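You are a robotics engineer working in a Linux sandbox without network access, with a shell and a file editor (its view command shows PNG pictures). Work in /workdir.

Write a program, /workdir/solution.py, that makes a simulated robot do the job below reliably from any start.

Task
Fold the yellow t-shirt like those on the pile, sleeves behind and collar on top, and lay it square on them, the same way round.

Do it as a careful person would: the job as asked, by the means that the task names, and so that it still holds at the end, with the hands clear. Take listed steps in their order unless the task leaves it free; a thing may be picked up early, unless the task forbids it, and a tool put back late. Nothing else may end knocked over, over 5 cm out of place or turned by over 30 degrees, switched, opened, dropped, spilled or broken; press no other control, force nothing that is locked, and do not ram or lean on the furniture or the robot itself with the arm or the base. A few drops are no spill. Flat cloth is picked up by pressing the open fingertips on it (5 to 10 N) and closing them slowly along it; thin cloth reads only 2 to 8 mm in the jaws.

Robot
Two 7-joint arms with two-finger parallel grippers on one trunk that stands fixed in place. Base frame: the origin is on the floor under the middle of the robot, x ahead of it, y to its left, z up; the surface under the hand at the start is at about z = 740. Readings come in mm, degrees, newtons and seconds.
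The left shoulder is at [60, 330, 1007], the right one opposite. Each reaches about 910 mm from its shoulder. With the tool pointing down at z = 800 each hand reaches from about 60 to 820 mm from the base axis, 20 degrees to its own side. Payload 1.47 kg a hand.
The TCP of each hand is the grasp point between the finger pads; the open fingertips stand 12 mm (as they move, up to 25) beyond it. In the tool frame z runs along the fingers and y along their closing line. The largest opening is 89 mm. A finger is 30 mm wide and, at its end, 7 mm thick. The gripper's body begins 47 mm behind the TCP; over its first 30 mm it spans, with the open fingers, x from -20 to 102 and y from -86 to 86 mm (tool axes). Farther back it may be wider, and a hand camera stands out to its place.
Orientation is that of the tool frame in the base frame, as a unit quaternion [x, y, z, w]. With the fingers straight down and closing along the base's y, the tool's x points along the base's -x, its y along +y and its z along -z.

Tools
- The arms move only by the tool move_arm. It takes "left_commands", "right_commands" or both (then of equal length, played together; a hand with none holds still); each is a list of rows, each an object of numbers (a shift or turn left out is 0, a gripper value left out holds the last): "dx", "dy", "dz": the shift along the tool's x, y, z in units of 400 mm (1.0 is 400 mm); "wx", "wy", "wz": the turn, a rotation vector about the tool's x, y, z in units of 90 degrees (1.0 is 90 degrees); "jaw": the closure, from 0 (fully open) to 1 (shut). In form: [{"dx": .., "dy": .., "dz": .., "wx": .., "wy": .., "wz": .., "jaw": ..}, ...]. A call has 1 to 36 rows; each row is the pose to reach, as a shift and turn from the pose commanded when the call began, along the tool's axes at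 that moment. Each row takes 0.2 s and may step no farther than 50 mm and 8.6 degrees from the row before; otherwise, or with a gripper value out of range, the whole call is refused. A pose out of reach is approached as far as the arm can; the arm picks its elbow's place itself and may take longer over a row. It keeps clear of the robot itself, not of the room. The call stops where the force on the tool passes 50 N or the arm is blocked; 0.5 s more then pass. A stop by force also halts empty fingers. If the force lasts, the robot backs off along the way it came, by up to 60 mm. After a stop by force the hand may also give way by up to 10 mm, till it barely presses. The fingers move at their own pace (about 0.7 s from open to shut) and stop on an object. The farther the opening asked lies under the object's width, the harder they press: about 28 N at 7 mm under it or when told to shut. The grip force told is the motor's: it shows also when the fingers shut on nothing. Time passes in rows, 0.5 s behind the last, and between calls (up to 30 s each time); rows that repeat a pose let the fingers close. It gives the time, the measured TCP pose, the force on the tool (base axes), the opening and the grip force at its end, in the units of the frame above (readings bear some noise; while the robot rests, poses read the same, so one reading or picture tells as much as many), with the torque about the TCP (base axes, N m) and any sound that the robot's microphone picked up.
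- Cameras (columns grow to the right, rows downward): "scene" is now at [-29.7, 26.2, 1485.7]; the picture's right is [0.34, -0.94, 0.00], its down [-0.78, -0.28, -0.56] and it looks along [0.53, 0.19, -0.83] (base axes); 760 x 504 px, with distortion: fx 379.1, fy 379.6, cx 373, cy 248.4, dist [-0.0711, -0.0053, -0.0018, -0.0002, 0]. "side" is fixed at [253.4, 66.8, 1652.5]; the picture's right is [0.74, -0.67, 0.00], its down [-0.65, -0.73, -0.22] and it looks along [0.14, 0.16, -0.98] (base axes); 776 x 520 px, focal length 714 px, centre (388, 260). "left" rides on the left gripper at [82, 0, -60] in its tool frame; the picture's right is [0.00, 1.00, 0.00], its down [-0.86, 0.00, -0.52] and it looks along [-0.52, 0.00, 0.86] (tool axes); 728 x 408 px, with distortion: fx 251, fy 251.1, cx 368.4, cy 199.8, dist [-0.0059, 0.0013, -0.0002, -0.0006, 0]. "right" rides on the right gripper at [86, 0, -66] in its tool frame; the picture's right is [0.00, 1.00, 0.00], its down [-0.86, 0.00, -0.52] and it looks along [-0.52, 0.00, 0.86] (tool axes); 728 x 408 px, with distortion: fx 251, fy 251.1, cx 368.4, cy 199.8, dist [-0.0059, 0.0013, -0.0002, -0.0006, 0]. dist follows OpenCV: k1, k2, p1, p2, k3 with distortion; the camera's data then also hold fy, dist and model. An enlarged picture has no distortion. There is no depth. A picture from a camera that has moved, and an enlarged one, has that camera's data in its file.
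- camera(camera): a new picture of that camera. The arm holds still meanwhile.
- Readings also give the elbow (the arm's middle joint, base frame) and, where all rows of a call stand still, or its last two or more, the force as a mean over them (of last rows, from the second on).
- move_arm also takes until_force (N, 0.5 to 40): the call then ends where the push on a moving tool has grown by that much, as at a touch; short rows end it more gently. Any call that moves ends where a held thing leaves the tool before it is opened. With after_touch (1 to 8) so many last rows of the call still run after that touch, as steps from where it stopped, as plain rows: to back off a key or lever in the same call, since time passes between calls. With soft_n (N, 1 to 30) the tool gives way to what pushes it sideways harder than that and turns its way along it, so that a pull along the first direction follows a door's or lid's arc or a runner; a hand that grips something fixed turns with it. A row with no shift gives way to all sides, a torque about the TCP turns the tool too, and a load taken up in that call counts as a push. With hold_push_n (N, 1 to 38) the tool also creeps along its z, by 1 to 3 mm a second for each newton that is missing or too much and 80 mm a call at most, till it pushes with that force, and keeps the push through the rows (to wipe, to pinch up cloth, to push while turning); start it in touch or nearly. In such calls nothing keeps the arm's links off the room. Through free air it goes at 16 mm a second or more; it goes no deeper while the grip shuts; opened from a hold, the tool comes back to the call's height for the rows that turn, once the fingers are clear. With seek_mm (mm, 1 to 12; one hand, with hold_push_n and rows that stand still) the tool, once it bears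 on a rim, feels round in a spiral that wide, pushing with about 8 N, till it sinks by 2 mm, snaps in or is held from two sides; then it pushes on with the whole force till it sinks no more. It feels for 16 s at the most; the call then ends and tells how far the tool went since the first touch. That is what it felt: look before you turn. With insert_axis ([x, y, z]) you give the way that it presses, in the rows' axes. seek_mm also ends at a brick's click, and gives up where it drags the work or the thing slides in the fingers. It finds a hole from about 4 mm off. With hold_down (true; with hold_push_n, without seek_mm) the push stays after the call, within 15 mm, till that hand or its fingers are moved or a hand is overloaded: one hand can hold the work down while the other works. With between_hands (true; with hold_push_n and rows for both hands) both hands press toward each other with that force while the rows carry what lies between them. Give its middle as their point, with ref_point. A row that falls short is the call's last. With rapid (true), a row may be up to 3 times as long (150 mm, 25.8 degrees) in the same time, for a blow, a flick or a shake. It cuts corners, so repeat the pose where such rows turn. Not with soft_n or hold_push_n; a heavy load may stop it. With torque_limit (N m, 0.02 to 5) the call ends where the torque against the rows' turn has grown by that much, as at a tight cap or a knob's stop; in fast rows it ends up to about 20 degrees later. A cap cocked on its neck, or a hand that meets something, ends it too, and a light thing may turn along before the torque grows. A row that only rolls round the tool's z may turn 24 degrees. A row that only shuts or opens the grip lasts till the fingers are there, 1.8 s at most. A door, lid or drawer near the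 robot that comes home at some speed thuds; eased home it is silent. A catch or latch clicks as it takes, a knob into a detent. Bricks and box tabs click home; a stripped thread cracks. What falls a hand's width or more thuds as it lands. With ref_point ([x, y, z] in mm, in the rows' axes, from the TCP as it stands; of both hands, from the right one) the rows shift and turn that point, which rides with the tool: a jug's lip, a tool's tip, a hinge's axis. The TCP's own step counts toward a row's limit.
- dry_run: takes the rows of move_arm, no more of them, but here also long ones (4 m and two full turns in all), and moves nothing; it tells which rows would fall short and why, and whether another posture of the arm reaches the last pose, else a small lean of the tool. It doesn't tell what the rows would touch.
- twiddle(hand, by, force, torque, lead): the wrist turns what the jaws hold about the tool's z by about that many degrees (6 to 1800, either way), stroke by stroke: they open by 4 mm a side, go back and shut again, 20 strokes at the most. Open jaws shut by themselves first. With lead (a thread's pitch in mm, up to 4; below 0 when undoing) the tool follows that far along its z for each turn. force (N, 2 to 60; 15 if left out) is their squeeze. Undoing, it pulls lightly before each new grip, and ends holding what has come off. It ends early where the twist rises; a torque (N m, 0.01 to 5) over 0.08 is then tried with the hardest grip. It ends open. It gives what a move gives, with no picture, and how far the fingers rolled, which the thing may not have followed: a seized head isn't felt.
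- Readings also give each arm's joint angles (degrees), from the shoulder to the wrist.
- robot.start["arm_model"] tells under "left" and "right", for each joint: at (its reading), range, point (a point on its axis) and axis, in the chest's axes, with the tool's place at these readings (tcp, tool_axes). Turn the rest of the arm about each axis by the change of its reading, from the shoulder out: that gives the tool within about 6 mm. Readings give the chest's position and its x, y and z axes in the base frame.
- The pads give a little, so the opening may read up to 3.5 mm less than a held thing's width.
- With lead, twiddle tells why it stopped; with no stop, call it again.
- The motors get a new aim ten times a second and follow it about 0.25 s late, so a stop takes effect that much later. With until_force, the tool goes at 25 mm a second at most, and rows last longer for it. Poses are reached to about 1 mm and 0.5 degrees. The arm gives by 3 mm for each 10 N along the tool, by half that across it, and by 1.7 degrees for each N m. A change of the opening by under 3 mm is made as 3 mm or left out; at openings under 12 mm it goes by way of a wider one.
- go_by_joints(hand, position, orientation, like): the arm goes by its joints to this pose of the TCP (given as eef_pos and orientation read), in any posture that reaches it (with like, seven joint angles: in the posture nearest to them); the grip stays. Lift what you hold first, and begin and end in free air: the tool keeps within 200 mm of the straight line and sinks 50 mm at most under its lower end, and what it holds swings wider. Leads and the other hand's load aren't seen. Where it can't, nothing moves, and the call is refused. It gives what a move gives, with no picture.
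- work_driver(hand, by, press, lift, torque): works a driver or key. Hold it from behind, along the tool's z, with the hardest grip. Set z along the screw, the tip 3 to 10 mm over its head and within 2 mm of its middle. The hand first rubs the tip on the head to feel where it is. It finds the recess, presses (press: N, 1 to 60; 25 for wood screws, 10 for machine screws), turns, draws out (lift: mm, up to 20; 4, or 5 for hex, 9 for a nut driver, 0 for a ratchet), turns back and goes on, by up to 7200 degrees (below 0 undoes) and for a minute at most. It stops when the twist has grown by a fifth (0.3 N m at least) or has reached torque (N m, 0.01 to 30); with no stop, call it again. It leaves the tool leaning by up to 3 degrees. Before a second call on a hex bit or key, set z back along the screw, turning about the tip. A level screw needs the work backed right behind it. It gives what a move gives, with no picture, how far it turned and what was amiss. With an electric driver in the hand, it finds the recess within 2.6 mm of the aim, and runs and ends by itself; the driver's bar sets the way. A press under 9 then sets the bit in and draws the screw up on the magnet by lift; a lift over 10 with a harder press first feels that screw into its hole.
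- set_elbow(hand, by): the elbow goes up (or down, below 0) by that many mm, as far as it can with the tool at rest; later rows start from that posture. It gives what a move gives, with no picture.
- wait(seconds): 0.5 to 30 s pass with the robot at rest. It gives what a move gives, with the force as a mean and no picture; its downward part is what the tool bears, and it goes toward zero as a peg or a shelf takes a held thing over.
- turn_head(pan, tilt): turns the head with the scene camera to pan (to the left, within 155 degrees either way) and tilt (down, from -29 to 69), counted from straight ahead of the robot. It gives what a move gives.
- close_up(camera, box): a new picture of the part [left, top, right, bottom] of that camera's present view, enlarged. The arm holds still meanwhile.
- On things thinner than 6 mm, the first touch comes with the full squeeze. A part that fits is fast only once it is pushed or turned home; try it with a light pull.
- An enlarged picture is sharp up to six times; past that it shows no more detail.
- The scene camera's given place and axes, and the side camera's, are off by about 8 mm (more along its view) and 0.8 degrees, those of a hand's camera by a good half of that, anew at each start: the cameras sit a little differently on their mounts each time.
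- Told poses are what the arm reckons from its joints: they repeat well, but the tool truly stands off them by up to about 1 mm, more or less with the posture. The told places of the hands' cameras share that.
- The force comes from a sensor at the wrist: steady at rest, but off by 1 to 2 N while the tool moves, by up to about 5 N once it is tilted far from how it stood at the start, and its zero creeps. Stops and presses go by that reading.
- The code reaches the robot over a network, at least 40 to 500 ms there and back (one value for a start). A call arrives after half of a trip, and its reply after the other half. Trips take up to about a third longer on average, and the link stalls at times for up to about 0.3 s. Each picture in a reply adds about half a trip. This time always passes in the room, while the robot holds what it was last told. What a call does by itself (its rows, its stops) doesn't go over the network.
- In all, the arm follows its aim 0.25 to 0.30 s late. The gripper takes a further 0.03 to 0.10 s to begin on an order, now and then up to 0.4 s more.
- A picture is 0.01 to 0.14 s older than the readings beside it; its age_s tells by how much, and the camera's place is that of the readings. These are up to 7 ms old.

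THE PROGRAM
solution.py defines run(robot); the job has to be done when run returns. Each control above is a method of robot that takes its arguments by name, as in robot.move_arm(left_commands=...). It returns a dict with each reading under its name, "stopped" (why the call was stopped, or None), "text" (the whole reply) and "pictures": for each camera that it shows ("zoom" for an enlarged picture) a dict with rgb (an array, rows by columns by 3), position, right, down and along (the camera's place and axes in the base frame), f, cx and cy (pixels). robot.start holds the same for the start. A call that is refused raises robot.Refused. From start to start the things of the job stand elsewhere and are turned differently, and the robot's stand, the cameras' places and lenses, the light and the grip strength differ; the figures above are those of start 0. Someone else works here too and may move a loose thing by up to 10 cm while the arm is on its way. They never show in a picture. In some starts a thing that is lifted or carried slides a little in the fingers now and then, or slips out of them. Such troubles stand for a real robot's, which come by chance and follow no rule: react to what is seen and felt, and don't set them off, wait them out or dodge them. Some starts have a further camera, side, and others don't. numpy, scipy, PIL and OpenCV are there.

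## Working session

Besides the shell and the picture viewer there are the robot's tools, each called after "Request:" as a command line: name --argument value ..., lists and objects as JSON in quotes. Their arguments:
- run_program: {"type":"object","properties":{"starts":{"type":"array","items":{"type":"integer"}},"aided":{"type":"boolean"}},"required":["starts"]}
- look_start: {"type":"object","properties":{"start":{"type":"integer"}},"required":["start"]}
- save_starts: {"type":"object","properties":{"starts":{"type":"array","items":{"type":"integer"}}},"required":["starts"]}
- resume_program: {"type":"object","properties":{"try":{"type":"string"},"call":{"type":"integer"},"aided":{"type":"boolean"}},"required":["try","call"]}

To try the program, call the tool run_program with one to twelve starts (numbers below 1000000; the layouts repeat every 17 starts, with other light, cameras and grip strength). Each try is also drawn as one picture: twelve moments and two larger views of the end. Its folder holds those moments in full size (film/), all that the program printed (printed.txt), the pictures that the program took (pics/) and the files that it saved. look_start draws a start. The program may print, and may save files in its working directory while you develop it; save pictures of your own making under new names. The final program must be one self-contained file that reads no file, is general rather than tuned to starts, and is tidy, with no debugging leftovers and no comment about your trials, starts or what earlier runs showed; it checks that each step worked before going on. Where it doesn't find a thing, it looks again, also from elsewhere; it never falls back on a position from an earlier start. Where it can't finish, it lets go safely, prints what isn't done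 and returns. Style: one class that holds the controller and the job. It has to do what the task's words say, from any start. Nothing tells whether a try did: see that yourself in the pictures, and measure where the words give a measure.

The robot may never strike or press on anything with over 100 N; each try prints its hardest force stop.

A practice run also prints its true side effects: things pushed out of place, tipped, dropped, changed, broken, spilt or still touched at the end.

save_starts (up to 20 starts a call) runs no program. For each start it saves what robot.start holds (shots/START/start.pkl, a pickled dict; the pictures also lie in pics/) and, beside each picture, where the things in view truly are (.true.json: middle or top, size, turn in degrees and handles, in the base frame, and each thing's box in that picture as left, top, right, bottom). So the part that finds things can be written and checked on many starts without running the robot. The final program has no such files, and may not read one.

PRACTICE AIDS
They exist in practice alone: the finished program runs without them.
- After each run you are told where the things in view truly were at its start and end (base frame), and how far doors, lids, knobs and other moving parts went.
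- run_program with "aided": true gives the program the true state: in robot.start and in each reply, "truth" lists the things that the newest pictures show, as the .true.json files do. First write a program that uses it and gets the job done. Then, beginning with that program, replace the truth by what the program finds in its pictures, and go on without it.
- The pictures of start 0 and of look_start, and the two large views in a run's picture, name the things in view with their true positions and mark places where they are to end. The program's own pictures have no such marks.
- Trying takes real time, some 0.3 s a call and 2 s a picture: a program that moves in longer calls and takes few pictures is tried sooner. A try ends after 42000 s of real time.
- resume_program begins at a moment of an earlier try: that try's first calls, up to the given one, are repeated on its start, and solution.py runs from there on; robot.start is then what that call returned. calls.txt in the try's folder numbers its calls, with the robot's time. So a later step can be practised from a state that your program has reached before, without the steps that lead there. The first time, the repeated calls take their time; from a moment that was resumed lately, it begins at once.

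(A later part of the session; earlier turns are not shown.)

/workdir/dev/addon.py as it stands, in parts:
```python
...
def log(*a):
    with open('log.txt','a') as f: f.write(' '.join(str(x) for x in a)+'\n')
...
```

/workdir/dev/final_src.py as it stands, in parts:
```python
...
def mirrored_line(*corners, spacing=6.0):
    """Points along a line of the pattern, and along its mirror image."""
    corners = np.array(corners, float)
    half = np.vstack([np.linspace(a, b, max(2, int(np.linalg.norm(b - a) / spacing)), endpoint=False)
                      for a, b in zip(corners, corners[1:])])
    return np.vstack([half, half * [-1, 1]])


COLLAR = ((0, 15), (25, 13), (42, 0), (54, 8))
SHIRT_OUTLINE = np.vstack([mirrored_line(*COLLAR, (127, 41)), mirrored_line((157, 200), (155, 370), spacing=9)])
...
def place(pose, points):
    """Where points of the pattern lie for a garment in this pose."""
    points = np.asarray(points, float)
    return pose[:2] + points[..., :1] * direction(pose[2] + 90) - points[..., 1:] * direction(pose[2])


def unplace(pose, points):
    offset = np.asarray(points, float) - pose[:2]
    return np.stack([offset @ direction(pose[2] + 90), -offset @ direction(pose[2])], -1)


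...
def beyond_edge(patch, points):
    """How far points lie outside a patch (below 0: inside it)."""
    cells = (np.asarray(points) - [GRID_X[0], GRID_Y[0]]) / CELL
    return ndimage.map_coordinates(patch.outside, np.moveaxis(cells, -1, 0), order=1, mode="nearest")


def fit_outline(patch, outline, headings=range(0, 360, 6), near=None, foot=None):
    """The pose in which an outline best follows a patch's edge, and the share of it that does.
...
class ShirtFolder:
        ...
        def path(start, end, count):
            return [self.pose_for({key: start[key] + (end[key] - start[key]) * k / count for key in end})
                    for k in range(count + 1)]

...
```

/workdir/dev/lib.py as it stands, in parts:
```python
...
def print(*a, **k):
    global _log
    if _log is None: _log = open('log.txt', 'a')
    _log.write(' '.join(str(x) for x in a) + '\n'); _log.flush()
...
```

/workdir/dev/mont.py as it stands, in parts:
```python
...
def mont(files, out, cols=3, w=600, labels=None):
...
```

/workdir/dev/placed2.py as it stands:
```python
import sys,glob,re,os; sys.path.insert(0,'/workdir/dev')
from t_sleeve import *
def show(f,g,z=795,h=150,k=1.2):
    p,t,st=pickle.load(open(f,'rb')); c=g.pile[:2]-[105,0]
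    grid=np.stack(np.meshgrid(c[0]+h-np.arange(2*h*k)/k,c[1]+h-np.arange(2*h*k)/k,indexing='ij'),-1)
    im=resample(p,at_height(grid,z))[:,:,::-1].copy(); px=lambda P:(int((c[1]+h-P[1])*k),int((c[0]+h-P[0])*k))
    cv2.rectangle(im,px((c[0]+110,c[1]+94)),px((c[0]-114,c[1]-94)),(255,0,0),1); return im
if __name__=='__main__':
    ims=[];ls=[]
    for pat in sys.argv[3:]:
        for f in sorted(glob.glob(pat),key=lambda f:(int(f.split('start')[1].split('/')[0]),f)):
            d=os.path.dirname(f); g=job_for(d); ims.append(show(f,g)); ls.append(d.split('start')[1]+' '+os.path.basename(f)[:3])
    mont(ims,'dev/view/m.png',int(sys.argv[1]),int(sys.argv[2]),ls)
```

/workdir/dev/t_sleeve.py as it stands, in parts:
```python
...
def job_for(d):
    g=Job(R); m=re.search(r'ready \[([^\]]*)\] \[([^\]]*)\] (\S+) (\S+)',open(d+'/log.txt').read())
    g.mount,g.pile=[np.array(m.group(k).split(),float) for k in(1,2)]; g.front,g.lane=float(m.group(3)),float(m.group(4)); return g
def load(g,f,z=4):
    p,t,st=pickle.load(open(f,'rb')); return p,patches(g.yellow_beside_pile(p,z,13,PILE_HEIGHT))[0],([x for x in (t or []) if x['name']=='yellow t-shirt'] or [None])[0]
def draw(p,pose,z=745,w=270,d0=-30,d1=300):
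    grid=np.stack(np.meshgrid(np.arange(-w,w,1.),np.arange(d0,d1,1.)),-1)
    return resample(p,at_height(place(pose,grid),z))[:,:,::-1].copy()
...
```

View /workdir/dev/view/m.png

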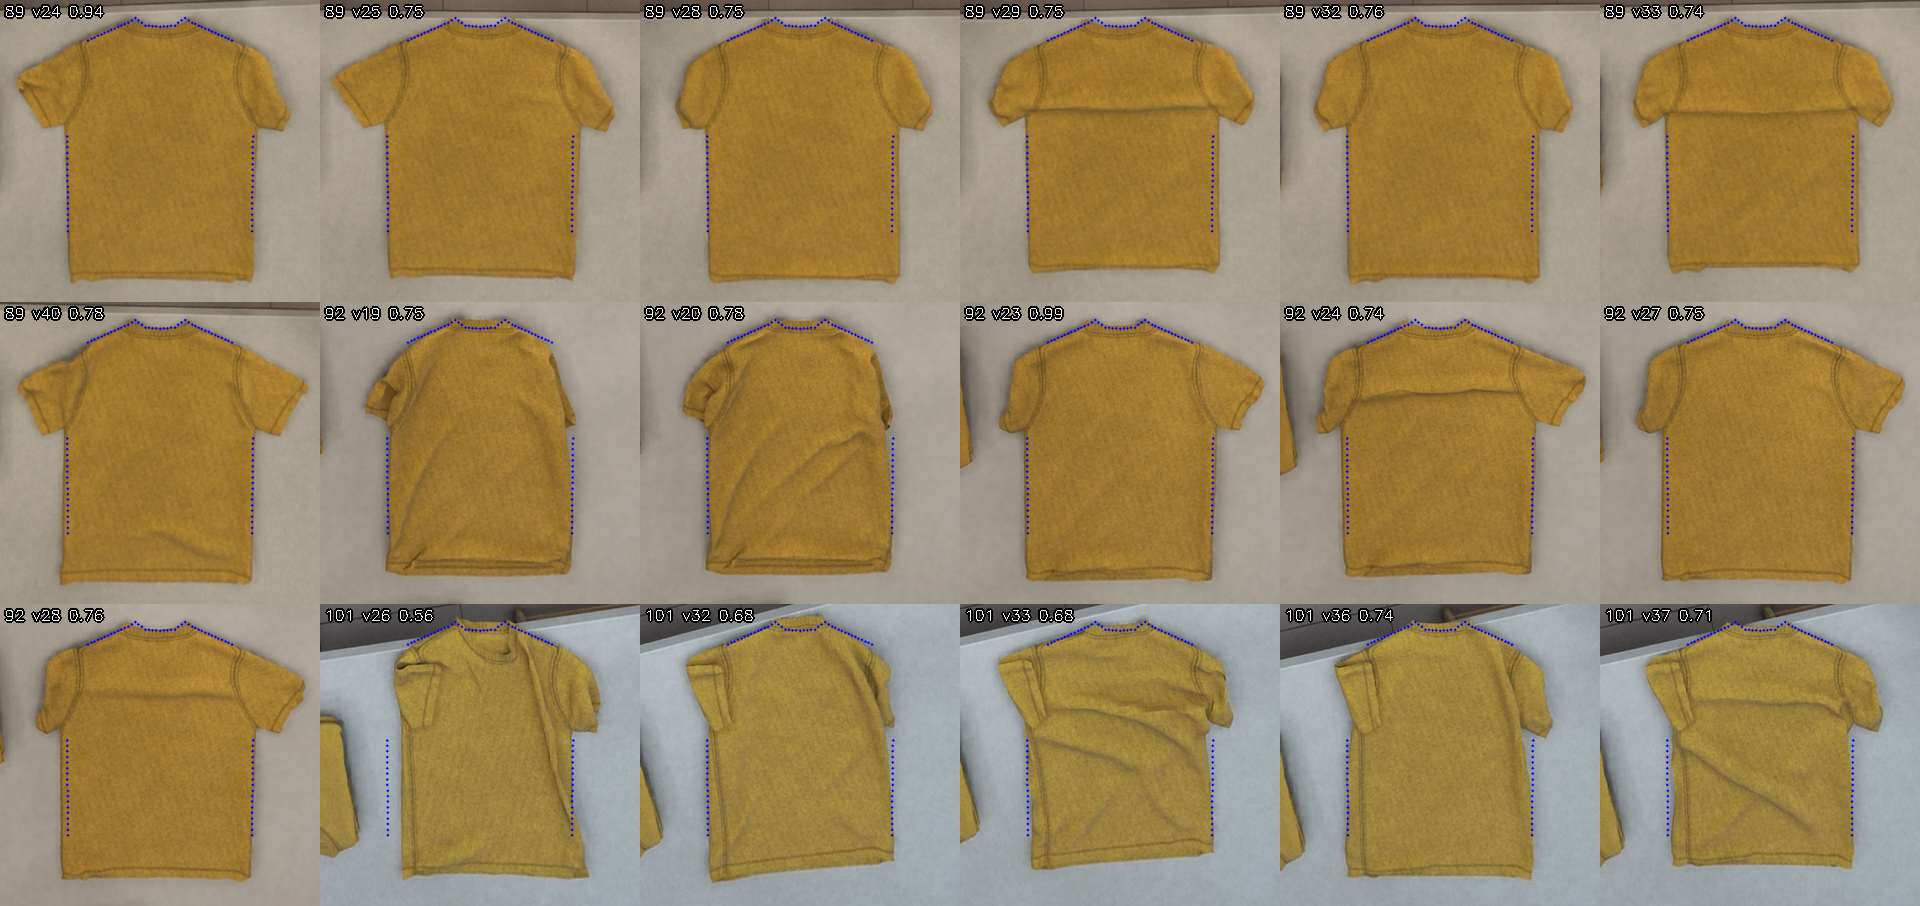

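```bash
cd /workdir; cat > dev/t_flat.py <<'EOF'
import sys,glob,re,os; sys.path.insert(0,'/workdir/dev')
from t_sleeve import *
from multiprocessing import Pool
NEW=np.vstack([mirrored_line(*COLLAR, (127, 41)), mirrored_line((159, 205), (158, 370), spacing=9)])
def one(f):
    d=os.path.dirname(f); g=job_for(d); p,c,t=load(g,f); pose,s=fit_outline(c,SHIRT_OUTLINE,range(150,223,6)); pose2,s2=fit_outline(c,NEW,range(150,223,6))
    a,dn=unplace(pose2,c.points).T
    W=[np.ptp(np.percentile(a[(dn>lo)&(dn<hi)],[.1,99.9]))+2 for lo,hi in((215,235),(280,300),(350,370))]
    sl=np.percentile(a[(dn>40)&(dn<215)],[.3,99.7]); L=np.percentile(dn[abs(a)<100],99.8)
    return f,s,s2,W,sl,L
fs=[f for r in('018','019','020') for f in sorted(glob.glob(f'runs/{r}_*/v*flat*'),key=lambda f:(int(f.split('start')[1].split('/')[0]),f))]
with Pool(2) as P: R=P.map(one,fs)
pickle.dump(R,open('/tmp/flat.pkl','wb'))
W=np.array([r[3] for r in R if r[1]>.7]); print(np.percentile(W,[5,25,50,75,95],axis=0))
last=None
for f,s,s2,W,sl,L in R:
    k=(f.split('/')[1],int(f.split('/')[2][1:3]))
    print('' if last==(k[0],k[1]-1) else '\n'+k[0][9:]+f' v{k[1]}',f'{s:.2f}>{s2:.2f} {-sl[0]:.0f}/{sl[1]:.0f} L{L:.0f}',end=' ;'); last=k
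EOF
python3 dev/t_flat.py
```

```text
[[309. 306. 304.]
 [314. 312. 309.]
 [318. 314. 312.]
 [322. 318. 315.]
 [326. 323. 322.]]

51 v8 0.53>0.40 175/155 L437 ;
51 v12 0.91>0.90 227/233 L436 ;
52 v9 0.89>0.89 235/229 L435 ;
52 v21 0.97>0.96 183/237 L436 ; 0.99>0.99 231/245 L399 ;
53 v9 0.82>0.74 229/149 L435 ; 0.91>0.89 240/160 L420 ;
53 v14 0.97>0.94 189/216 L436 ; 0.89>0.90 217/230 L422 ;
55 v9 0.99>0.99 230/239 L441 ;
57 v9 0.78>0.79 204/200 L435 ; 0.81>0.90 236/211 L417 ;
58 v15 0.95>0.94 209/225 L438 ; 0.79>0.94 236/245 L434 ;
59 v9 0.86>0.82 229/225 L434 ;
61 v9 0.89>0.89 233/210 L436 ; 0.88>0.89 238/241 L430 ;
62 v9 0.99>0.99 236/233 L439 ;
64 v9 0.79>0.64 228/190 L435 ; 0.96>0.86 238/220 L415 ;
65 v9 0.84>0.66 231/229 L434 ;
67 v9 0.88>0.84 236/201 L427 ; 0.81>0.81 240/213 L418 ;
68 v9 0.82>0.78 231/176 L433 ; 0.75>0.85 233/207 L426 ;
68 v14 0.82>0.85 206/206 L437 ; 0.91>0.99 219/217 L430 ;
69 v9 0.91>0.93 202/194 L434 ; 0.97>1.00 201/198 L432 ;
70 v11 0.84>0.84 226/157 L437 ; 0.86>0.85 238/160 L423 ;
70 v16 0.97>0.97 181/196 L436 ; 1.00>1.00 187/207 L425 ;
71 v9 0.89>0.89 231/231 L436 ;
72 v9 0.99>0.82 231/231 L439 ;
74 v9 0.88>0.71 231/193 L434 ; 0.89>0.91 233/227 L432 ;
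75 v9 0.89>0.94 184/231 L440 ; 0.88>0.95 193/245 L425 ;
78 v9 0.99>1.00 239/226 L441 ;
79 v9 0.99>0.99 208/236 L442 ; 0.94>0.99 215/243 L437 ;
81 v11 0.86>0.88 233/214 L436 ; 0.95>0.96 234/234 L437 ;
82 v9 0.81>0.75 205/175 L435 ; 0.88>0.89 215/186 L423 ;
84 v9 0.97>0.99 234/240 L438 ;
85 v9 0.99>0.99 189/234 L436 ; 0.85>0.97 194/240 L427 ;
85 v24 0.84>0.62 228/203 L424 ; 0.88>0.85 238/228 L414 ;
86 v6 0.93>0.93 233/186 L435 ; 0.93>0.91 238/213 L422 ;
86 v19 0.96>0.82 179/234 L442 ; 0.99>0.97 188/239 L434 ;
87 v6 0.80>0.81 186/185 L433 ; 0.85>0.90 192/221 L420 ;
87 v19 0.85>0.74 180/233 L433 ; 0.94>0.96 196/238 L424 ;
89 v6 0.93>0.94 228/234 L438 ;
89 v24 0.94>0.97 236/209 L440 ; 0.75>0.93 239/217 L437 ;
89 v28 0.75>0.90 204/215 L441 ; 0.75>0.97 213/217 L424 ;
89 v32 0.76>0.99 208/212 L438 ; 0.74>0.97 210/216 L419 ;
89 v40 0.78>0.97 230/238 L442 ;
90 v6 0.86>0.82 226/221 L433 ;
92 v6 0.91>0.91 231/198 L436 ; 0.96>0.97 232/224 L429 ;
92 v19 0.75>0.70 187/153 L431 ; 0.78>0.74 193/148 L429 ;
92 v23 0.99>0.99 193/235 L439 ; 0.74>0.97 199/240 L431 ;
92 v27 0.75>0.99 198/237 L438 ; 0.76>0.80 200/238 L432 ;
93 v6 0.82>0.86 197/181 L433 ; 0.75>0.85 225/226 L411 ;
93 v10 0.91>0.99 189/234 L432 ; 0.78>0.95 196/241 L428 ;
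93 v39 1.00>0.99 227/183 L438 ; 0.97>0.97 238/196 L427 ;
95 v6 0.91>0.86 234/233 L426 ;
95 v18 0.60>0.57 150/215 L440 ;
95 v21 0.75>0.69 228/205 L440 ; 0.99>0.97 237/211 L430 ;
96 v6 0.91>0.79 234/184 L438 ; 0.85>0.85 236/235 L431 ;
96 v17 0.88>0.81 179/233 L433 ; 0.96>0.89 190/245 L422 ;
96 v33 0.95>0.96 181/202 L441 ; 0.78>0.97 186/207 L431 ;
96 v48 0.96>0.96 204/233 L439 ; 0.97>0.97 211/243 L431 ;
97 v6 0.90>0.90 201/203 L433 ; 0.86>0.96 223/214 L421 ;
99 v6 0.84>0.66 219/162 L433 ; 0.93>0.94 220/183 L432 ;
99 v19 0.75>0.55 156/166 L428 ; 0.84>0.82 193/173 L417 ;
99 v23 0.80>0.95 223/232 L434 ;
101 v9 0.90>0.88 203/197 L436 ; 0.93>0.93 211/209 L421 ;
101 v26 0.56>0.54 144/194 L426 ;
101 v32 0.68>0.56 185/149 L424 ; 0.68>0.59 195/182 L408 ;
101 v36 0.74>0.64 172/176 L427 ; 0.71>0.71 184/198 L408 ;
101 v45 0.66>0.64 176/193 L430 ; 0.90>0.84 187/207 L416 ;
```

```bash
cd /workdir; cat > dev/t_flat2.py <<'EOF'
import sys,glob,re,os; sys.path.insert(0,'/workdir/dev')
from t_sleeve import *
from multiprocessing import Pool
def one(f):
    d=os.path.dirname(f); g=job_for(d); p,c,t=load(g,f); pose,s=fit_outline(c,SHIRT_OUTLINE,range(150,223,6))
    off=beyond_edge(c,place(pose,SHIRT_OUTLINE)); side=SHIRT_OUTLINE[:,1]>100
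    s2=np.mean((off<6)&(off>-13))
    a,dn=unplace(pose,c.points).T
    sl=np.percentile(a[(dn>40)&(dn<215)],[.3,99.7])
    im=draw(p,pose,w=270,d0=-30,d1=300)
    for P in SHIRT_OUTLINE: cv2.circle(im,(int(P[0]+270),int(P[1]+30)),2,(255,0,0),-1)
    return f,s,s2,min(-sl[0],sl[1]),im
fs=[f for r in('018','019','020') for f in sorted(glob.glob(f'runs/{r}_*/v*flat*'),key=lambda f:(int(f.split('start')[1].split('/')[0]),f))]
fs=[f for f in fs if not os.path.exists(re.sub(r'/v(\d+)',lambda m:f'/v{int(m.group(1))-1:02d}',f))]
with Pool(2) as P: R=P.map(one,fs)
R=sorted([r for r in R if r[3]<215 and r[2]>.8],key=lambda r:-r[2])
mont([r[4] for r in R],'dev/view/m.png',6,320,[r[0].split('start')[1][:-9]+f' {r[1]:.2f}>{r[2]:.2f} {r[3]:.0f}' for r in R])
EOF
python3 dev/t_flat2.py
```

```text
(no output)
```

View /workdir/dev/view/m.png

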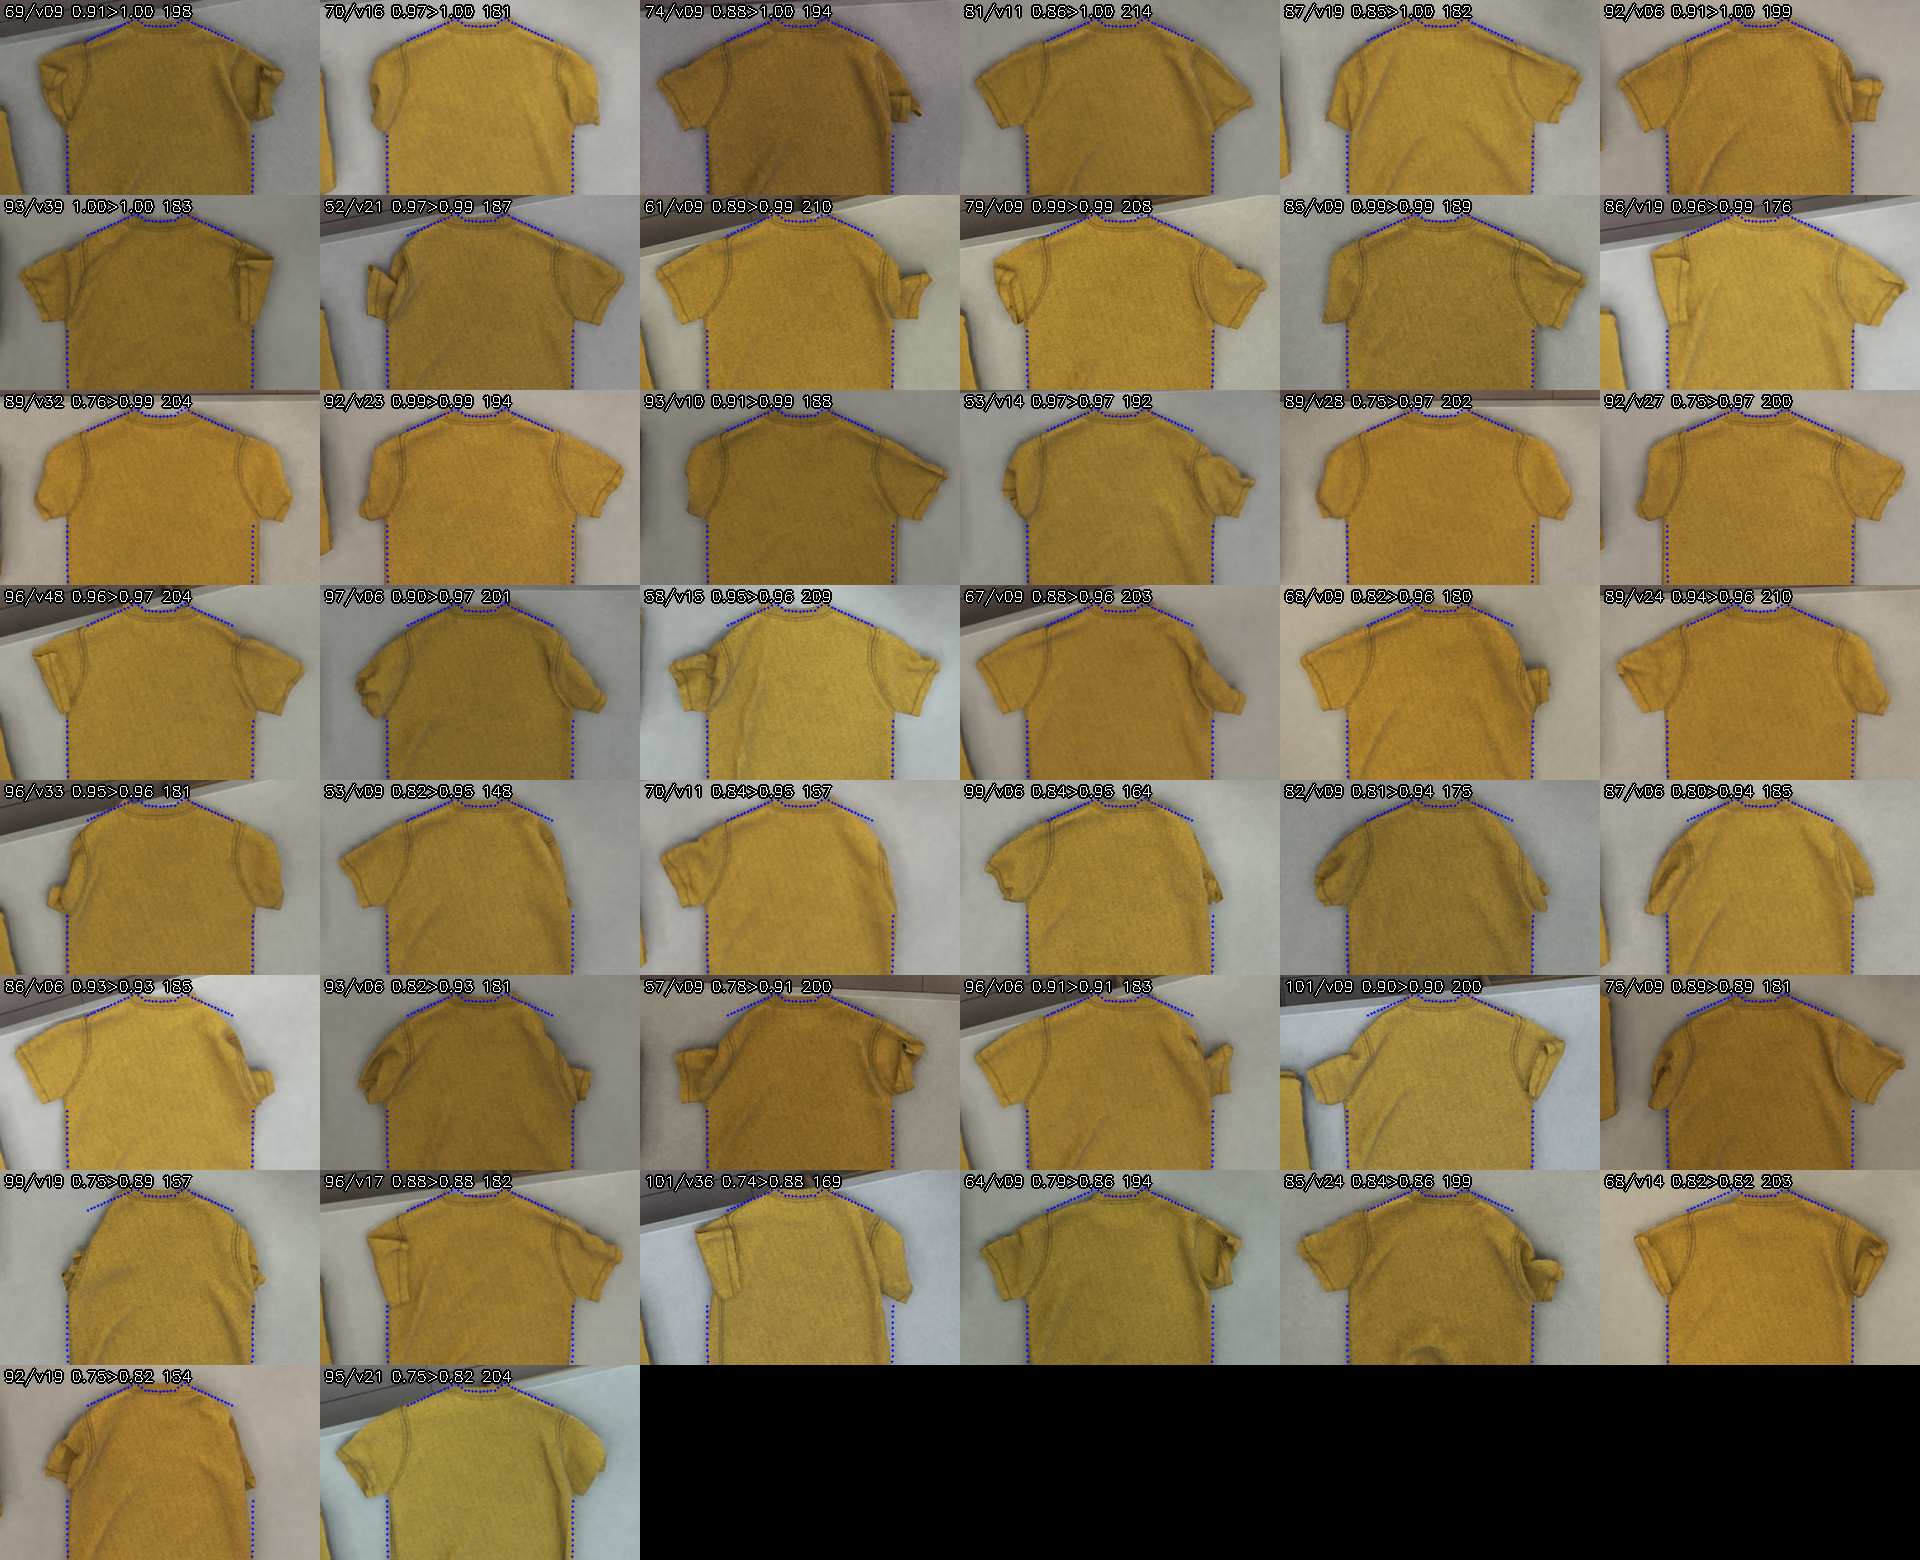

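```bash
cd /workdir; cp dev/final_src.py dev/final_020.py; cat dev/offs2.py | head -40; python3 dev/offs2.py 'runs/019_*' 'runs/018_*' 2>&1 | cut -c1-200 | head -50
```

```text
import sys,glob,pickle; sys.path.insert(0,'/workdir/dev')
from base import *
np.set_printoptions(precision=0,suppress=True,linewidth=200,sign=' ')
def load(f):
    p,t,st=pickle.load(open(f,'rb')); sh=[x for x in t if x['name']=='yellow t-shirt'][0]
    tips={h:np.array(st[h+'_eef_pos'])+Rotation.from_quat(st[h+'_orientation']).apply([0,0,FINGERTIP]) for h in HANDS}
    return np.array(sh['neck']),np.array(sh['own_corners'][:2]),tips,t
for d in [x for p in sys.argv[1:] for x in sorted(glob.glob(p))]:
    try: fs={k:sorted(glob.glob(d+f'/v*{k}.pkl'))[-1] for k in('half','grip','pile','hang','placed')}
    except IndexError: continue
    out=[]
    for k in ('half','grip','pile','hang','placed'):
        n,h,tips,t=load(fs[k])
        if k=='half': tips=load(fs['grip'])[2]
        if k=='placed': tips=load(fs['hang'])[2]
        u=unit(tips['left']-tips['right']); m=(tips['left']+tips['right'])/2
        hs=sorted(((h-m)@u).round().astype(int).tolist())
        out.append(f"{k} n{(n-m)@u:4.0f} h{hs[0]:4d},{hs[1]:4d}"+(f" dz n{m[2]-n[2]:4.0f} h{sorted((m[2]-h[:,2]).round().astype(int).tolist())}" if k=='hang' else ''))
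    print(d[-11:].replace('start',''),' | '.join(out))
019_68 half n  -2 h -17,  25 | grip n   3 h -14,  24 | pile n  16 h -35,  41 | hang n   5 h -36,  40 dz n 189 h[179, 203] | placed n  35 h -33,  75
019_69 half n   3 h -10,  24 | grip n   3 h -12,  18 | pile n  -3 h -72,  45 | hang n  -1 h -52,  47 dz n 189 h[195, 196] | placed n   4 h -74,  56
019_70 half n   4 h -20,   2 | grip n   7 h -18,   2 | pile n  18 h -48,  21 | hang n  17 h -44,  21 dz n 191 h[194, 208] | placed n  24 h -58,  29
019_71 half n  -4 h  -8,  25 | grip n  -2 h  -3,  23 | pile n  -9 h -46,  63 | hang n -10 h -47,  64 dz n 201 h[185, 202] | placed n  -8 h -66,  68
019_72 half n  -1 h -22,  18 | grip n   4 h -20,  14 | pile n  13 h -39,  47 | hang n  14 h -42,  48 dz n 194 h[193, 198] | placed n  16 h -47,  57
019_74 half n   3 h  12,  18 | grip n   6 h  12,  17 | pile n  14 h  -6,  49 | hang n  12 h  -7,  53 dz n 191 h[179, 195] | placed n  30 h  -7,  54
019_75 half n  -6 h  -9,  31 | grip n  -4 h  -4,  32 | pile n   1 h -29,  44 | hang n   1 h -31,  43 dz n 203 h[171, 192] | placed n   6 h -33,  53
019_78 half n -11 h  -6,  21 | grip n  -8 h  -8,  19 | pile n -10 h -18,  55 | hang n -15 h -18,  61 dz n 173 h[194, 207] | placed n  -1 h -27,  79
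019_79 half n  -4 h -15,   8 | grip n  -5 h -16,   7 | pile n  -7 h -33,  34 | hang n -16 h -32,  40 dz n 187 h[191, 204] | placed n   1 h -34,  60
019_81 half n  -4 h  29,  31 | grip n  -5 h  28,  31 | pile n -17 h -17,  32 | hang n -17 h -21,  45 dz n 204 h[184, 189] | placed n -15 h -16,  51
019_82 half n  -8 h  -1,  29 | grip n  -9 h  -5,  22 | pile n -14 h -57,  58 | hang n -13 h -55,  58 dz n 206 h[191, 198] | placed n  -0 h -69,  77
019_84 half n  12 h -30,  26 | grip n  12 h -34,  21 | pile n   8 h -42,  61 | hang n   2 h -27,  74 dz n 192 h[179, 215] | placed n  17 h -34,  71
018_51 half n   5 h -33,  11 | grip n   7 h -27,  10 | pile n   4 h -58,  25 | hang n   1 h -44,  34 dz n 187 h[189, 213] | placed n  26 h -53,  56
018_52 half n  19 h -21,  54 | grip n  20 h -21,  45 | pile n   3 h -62,  91 | hang n  11 h -42, 107 dz n 226 h[160, 166] | placed n   4 h -60, 132
018_53 half n -11 h -38,  -4 | grip n  -9 h -29,   0 | pile n  10 h -60,  41 | hang n   6 h -55,  39 dz n 212 h[177, 178] | placed n  13 h -64,  42
018_55 half n  10 h -25,  43 | grip n   7 h -25,  33 | pile n   1 h -35,  49 | hang n  -3 h -35,  42 dz n 188 h[179, 205] | placed n   4 h -45,  51
018_57 half n -13 h -38,  19 | grip n -10 h -31,  19 | pile n   7 h -44,  38 | hang n   6 h -31,  40 dz n 205 h[171, 185] | placed n  22 h -53,  54
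018_59 half n -16 h -29,  36 | grip n -14 h -27,  32 | pile n -16 h -52,  70 | hang n -19 h -48,  76 dz n 201 h[192, 195] | placed n -11 h -52,  97
018_61 half n  -3 h -17,  25 | grip n   2 h -15,  26 | pile n  14 h -47,  33 | hang n   7 h -52,  28 dz n 186 h[196, 197] | placed n  34 h -45,  53
018_62 half n   4 h -30,  18 | grip n   4 h -28,  14 | pile n   1 h -62,  45 | hang n  -4 h -48,  45 dz n 178 h[196, 220] | placed n   6 h -62,  69
018_64 half n  -0 h -18,  24 | grip n   2 h -12,  23 | pile n  -0 h -59,  43 | hang n  -1 h -61,  44 dz n 201 h[193, 200] | placed n  13 h -75,  48
018_65 half n   3 h -26,  19 | grip n   6 h -22,  17 | pile n   4 h -41,  49 | hang n   3 h -39,  48 dz n 207 h[175, 190] | placed n  13 h -48,  53
018_67 half n   2 h -31,  40 | grip n  -0 h -33,  27 | pile n  -6 h -67, 123 | hang n  -5 h -37, 118 dz n 194 h[183, 191] | placed n   6 h -66, 126
```

```bash
cd /workdir; python3 dev/placed2.py 7 270 'runs/019_*/v*placed.pkl' 'runs/020_*/v*placed.pkl'
```

```text
(no output)
```

View /workdir/dev/view/m.png

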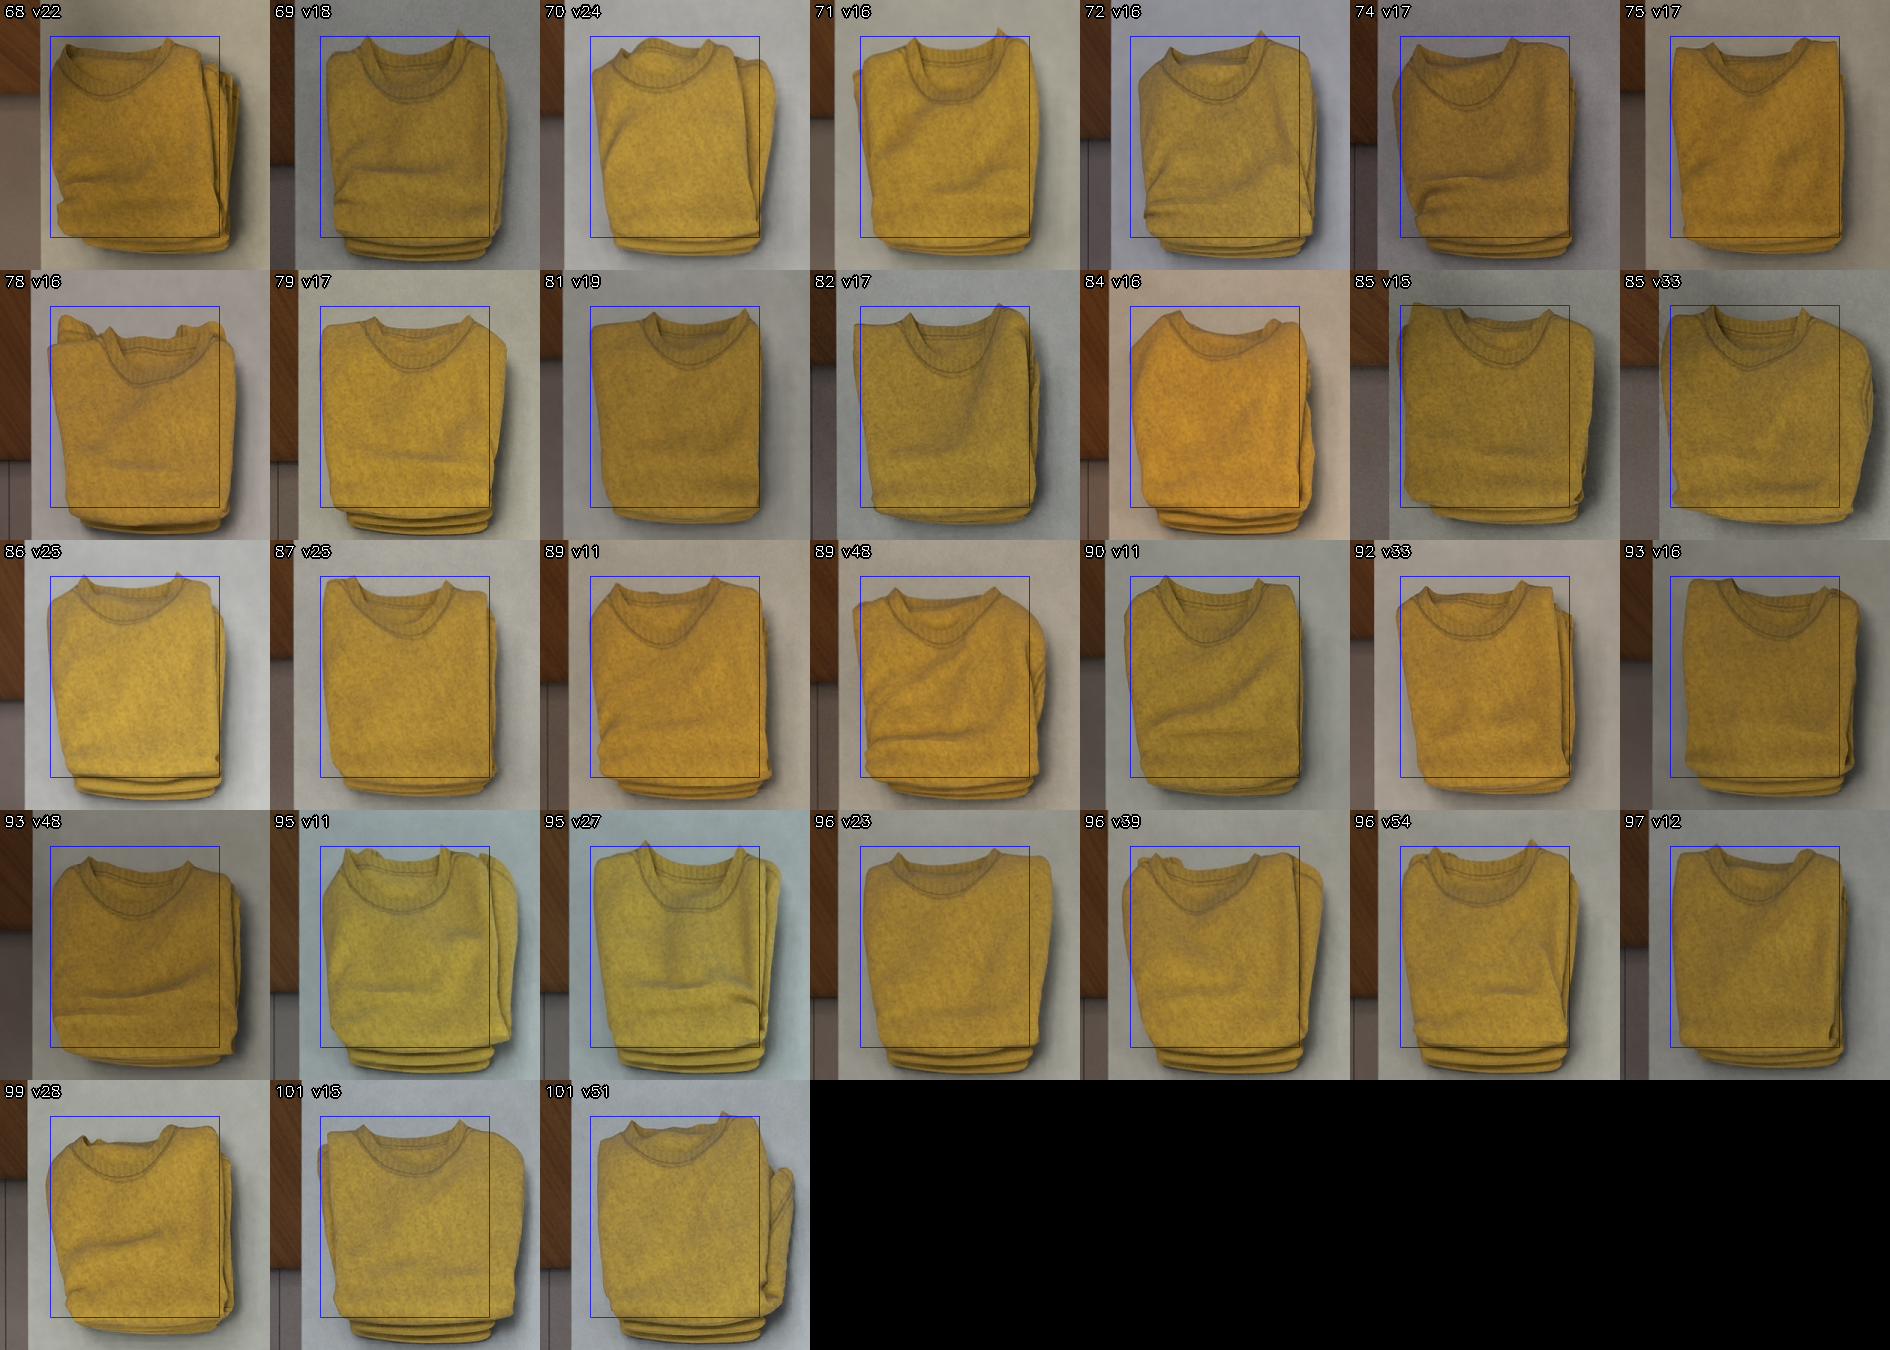

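```bash
cd /workdir; python3 - <<'EOF'
import glob,re
for d in sorted(glob.glob('runs/020_*'),key=lambda f:int(f.split('start')[1])):
    L=open(d+'/log.txt').read().split('\n'); out=[]
    for i,l in enumerate(L):
        if re.match(r'#\d+ draw_out move_arm',l):
            g0=re.search(r'\[([^\]]*)\] F.*gap (\S+) (\S+)',L[i-1]); g1=re.search(r'gap (\S+)',L[i+1])
            if g0: out.append(f"z{float(g0.group(1).split()[2]):.0f} {g0.group(2)}>{g1.group(1)}"+('!' if 'STOP' in l else ''))
    print(d.split('start')[1],' | '.join(out))
EOF
grep -n -A3 "left the tool" runs/020_start{95,96,101}/log.txt | cut -c1-330 | sed 's/runs.020_start//; s/.log.txt//'
```

```text
85 z2 2.4>2.4
86 z2 2.4>2.4
87 z2 2.4>1.9
89 z3 2.4>2.1 | z49 2.1>2.1 | z3 2.1>2.1
90 z3 2.6>2.6
92 z3 2.3>2.3 | z4 3.6>3.2
93 z3 2.4>2.4 | z49 2.4>2.1 | z2 2.7>2.7 | z10 2.1>2.1 | z11 2.1>1.5
95 z4 2.3>2.3 | z49 2.1>2.1 | z4 2.3>2.1 | z49 1.7>0.0!
96 z2 2.5>2.5 | z8 0.8>0.0! | z48 2.8>2.8 | z48 1.7>0.0! | z6 2.0>2.5
97 z2 2.4>2.4
99 z2 2.4>2.4
101 z6 0.8>0.8 | z48 1.9>1.9 | z10 2.9>2.9 | z10 2.4>2.4 | z6 1.6>1.6
95:358:#145 draw_out move_arm rows 25 wall 102/6775 t=320.6 STOP stopped in row 12 (left hand): the held thing left the tool; the commanded pose is now the measured one
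95-359-      l [ 396.5 -371.8  524.9] F [-0.3, -0.1, 0.4] gap 0.0 23.3 q [62, 24, 3, 63, -1, 35, -36]
95-360-   NOT THERE draw_out
95-361-#146 take_off_pile move_arm rows 12 wall 23/6799 t=323.7
--
96:145:#64 draw_out move_arm rows 24 wall 60/2435 t=131.3 STOP stopped in row 9 (left hand): the held thing left the tool; the commanded pose is now the measured one
96-146-      l [ 411.7 -331.3  476.4] F [0.4, -0.4, 0.8] gap 0.0 23.1 q [52, 19, 12, 74, -2, 36, -40]
96-147-   NOT THERE draw_out
96-148-   TROUBLE the shirt did not come along
--
96:499:#202 draw_out move_arm rows 25 wall 63/9367 t=454.6 STOP stopped in row 10 (left hand): the held thing left the tool; the commanded pose is now the measured one
96-500-      l [ 402.9 -301.   494.1] F [0.7, -0.1, 1.0] gap 0.0 22.4 q [73, 12, -14, 81, 12, 35, -34]
96-501-   NOT THERE draw_out
96-502-#203 take_off_pile move_arm rows 11 wall 43/9411 t=458.3
--
101:34:#24 hang_and_lay move_arm rows 8 wall 64/537 t=38.5 STOP stopped in row 5 (right hand): the held thing left the tool; the commanded pose is now the measured one
101-35-      l [556.   75.7 211.2] F [-0.1, 0.0, -0.4] gap 1.9 28.3 q [14, 14, 16, 100, -5, 63, -78]
101-36-      r [ 406.1 -232.   198.7] F [-0.1, -0.2, -0.1] gap 0.0 23.0 q [7, -21, 8, 138, 3, 63, 47]
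101-37-   NOT THERE hang_and_lay
```

```bash
cd /workdir; python3 - <<'EOF'
import glob,re,collections,numpy as np
D=collections.defaultdict(list)
for d in sorted(glob.glob('runs/020_*'),key=lambda f:int(f.split('start')[1])):
    L=open(d+'/log.txt').read().split('\n')
    heads=[i for i,l in enumerate(L) if l.startswith('#')]
    for a,b in zip(heads,heads[1:]):
        if ' pinch ' in L[a] and ' pinch ' not in L[b]:
            who=L[b].split()[1]
            for l in L[a+1:b]:
                m=re.match(r'\s+([lr]) \[.*gap (\S+)',l)
                if m: D[who].append(float(m.group(2)))
for k,v in D.items():
    v=np.array(v); print(k,len(v),np.percentile(v,[10,50,90]).round(1),sorted(v[v<2.0].tolist()))
EOF
sed -n 22,37p runs/020_start101/log.txt | cut -c1-200
```

```text
turn_over 77 [2.3 2.5 3.6] [1.5, 1.6, 1.9]
draw_out 30 [1.7 2.3 2.7] [0.8, 0.8, 1.6, 1.7, 1.7, 1.9]
hang_and_lay 67 [2.  2.7 3.4] [1.6, 1.6, 1.6, 1.6, 1.9, 1.9, 1.9]
fold_side 12 [24.3 25.  25.2] []
draw_sleeves 6 [2.1 2.4 2.9] [1.9]
stack 22 [7.1 7.6 8.4] []
clear_away 4 [1.1 2.9 3.2] [0.4]
take_off_pile 20 [0. 0. 0.] [0.0, 0.0, 0.0, 0.0, 0.0, 0.0, 0.0, 0.0, 0.0, 0.0, 0.0, 0.0, 0.0, 0.0, 0.0, 0.0, 0.0, 0.0, 0.0, 0.0]
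      l [513.6  59.9  15.8] F [-0.1, -0.1, -0.1] gap 24.0 0.1 q [31, 26, -1, 115, 0, 39, 9]
#18 pinch move_arm rows 9 wall 66/127 t=23.9
      l [514.6  58.2   2.2] F [-1.5, 0.3, 7.7] gap 3.6 3.7 q [31, 28, 0, 115, 0, 37, 9]
#19 pinch wait rows 0 wall 37/164 t=25.0
#20 draw_out move_arm rows 25 wall 163/327 t=31.5
      l [728.   75.6  15.2] F [0.0, 0.0, 0.1] gap 1.9 28.0 q [14, 58, 12, 62, -12, 55, -98]
   view 2 rope
   pile [696.1 269.6   3. ]
#22 pinch move_arm rows 6 wall 67/400 t=34.0
      r [ 451.1 -182.5    9.6] F [0.1, -0.1, 0.1] gap 25.6 0.0 q [12, 12, 8, 140, -3, 29, 8]
#23 pinch move_arm rows 9 wall 73/473 t=36.5
      r [ 452.8 -180.2    2.7] F [-1.6, 0.1, 8.3] gap 1.6 28.0 q [13, 13, 8, 140, -4, 27, 9]
#24 hang_and_lay move_arm rows 8 wall 64/537 t=38.5 STOP stopped in row 5 (right hand): the held thing left the tool; the commanded pose is now the measured one
      l [556.   75.7 211.2] F [-0.1, 0.0, -0.4] gap 1.9 28.3 q [14, 14, 16, 100, -5, 63, -78]
      r [ 406.1 -232.   198.7] F [-0.1, -0.2, -0.1] gap 0.0 23.0 q [7, -21, 8, 138, 3, 63, 47]
   NOT THERE hang_and_lay
```

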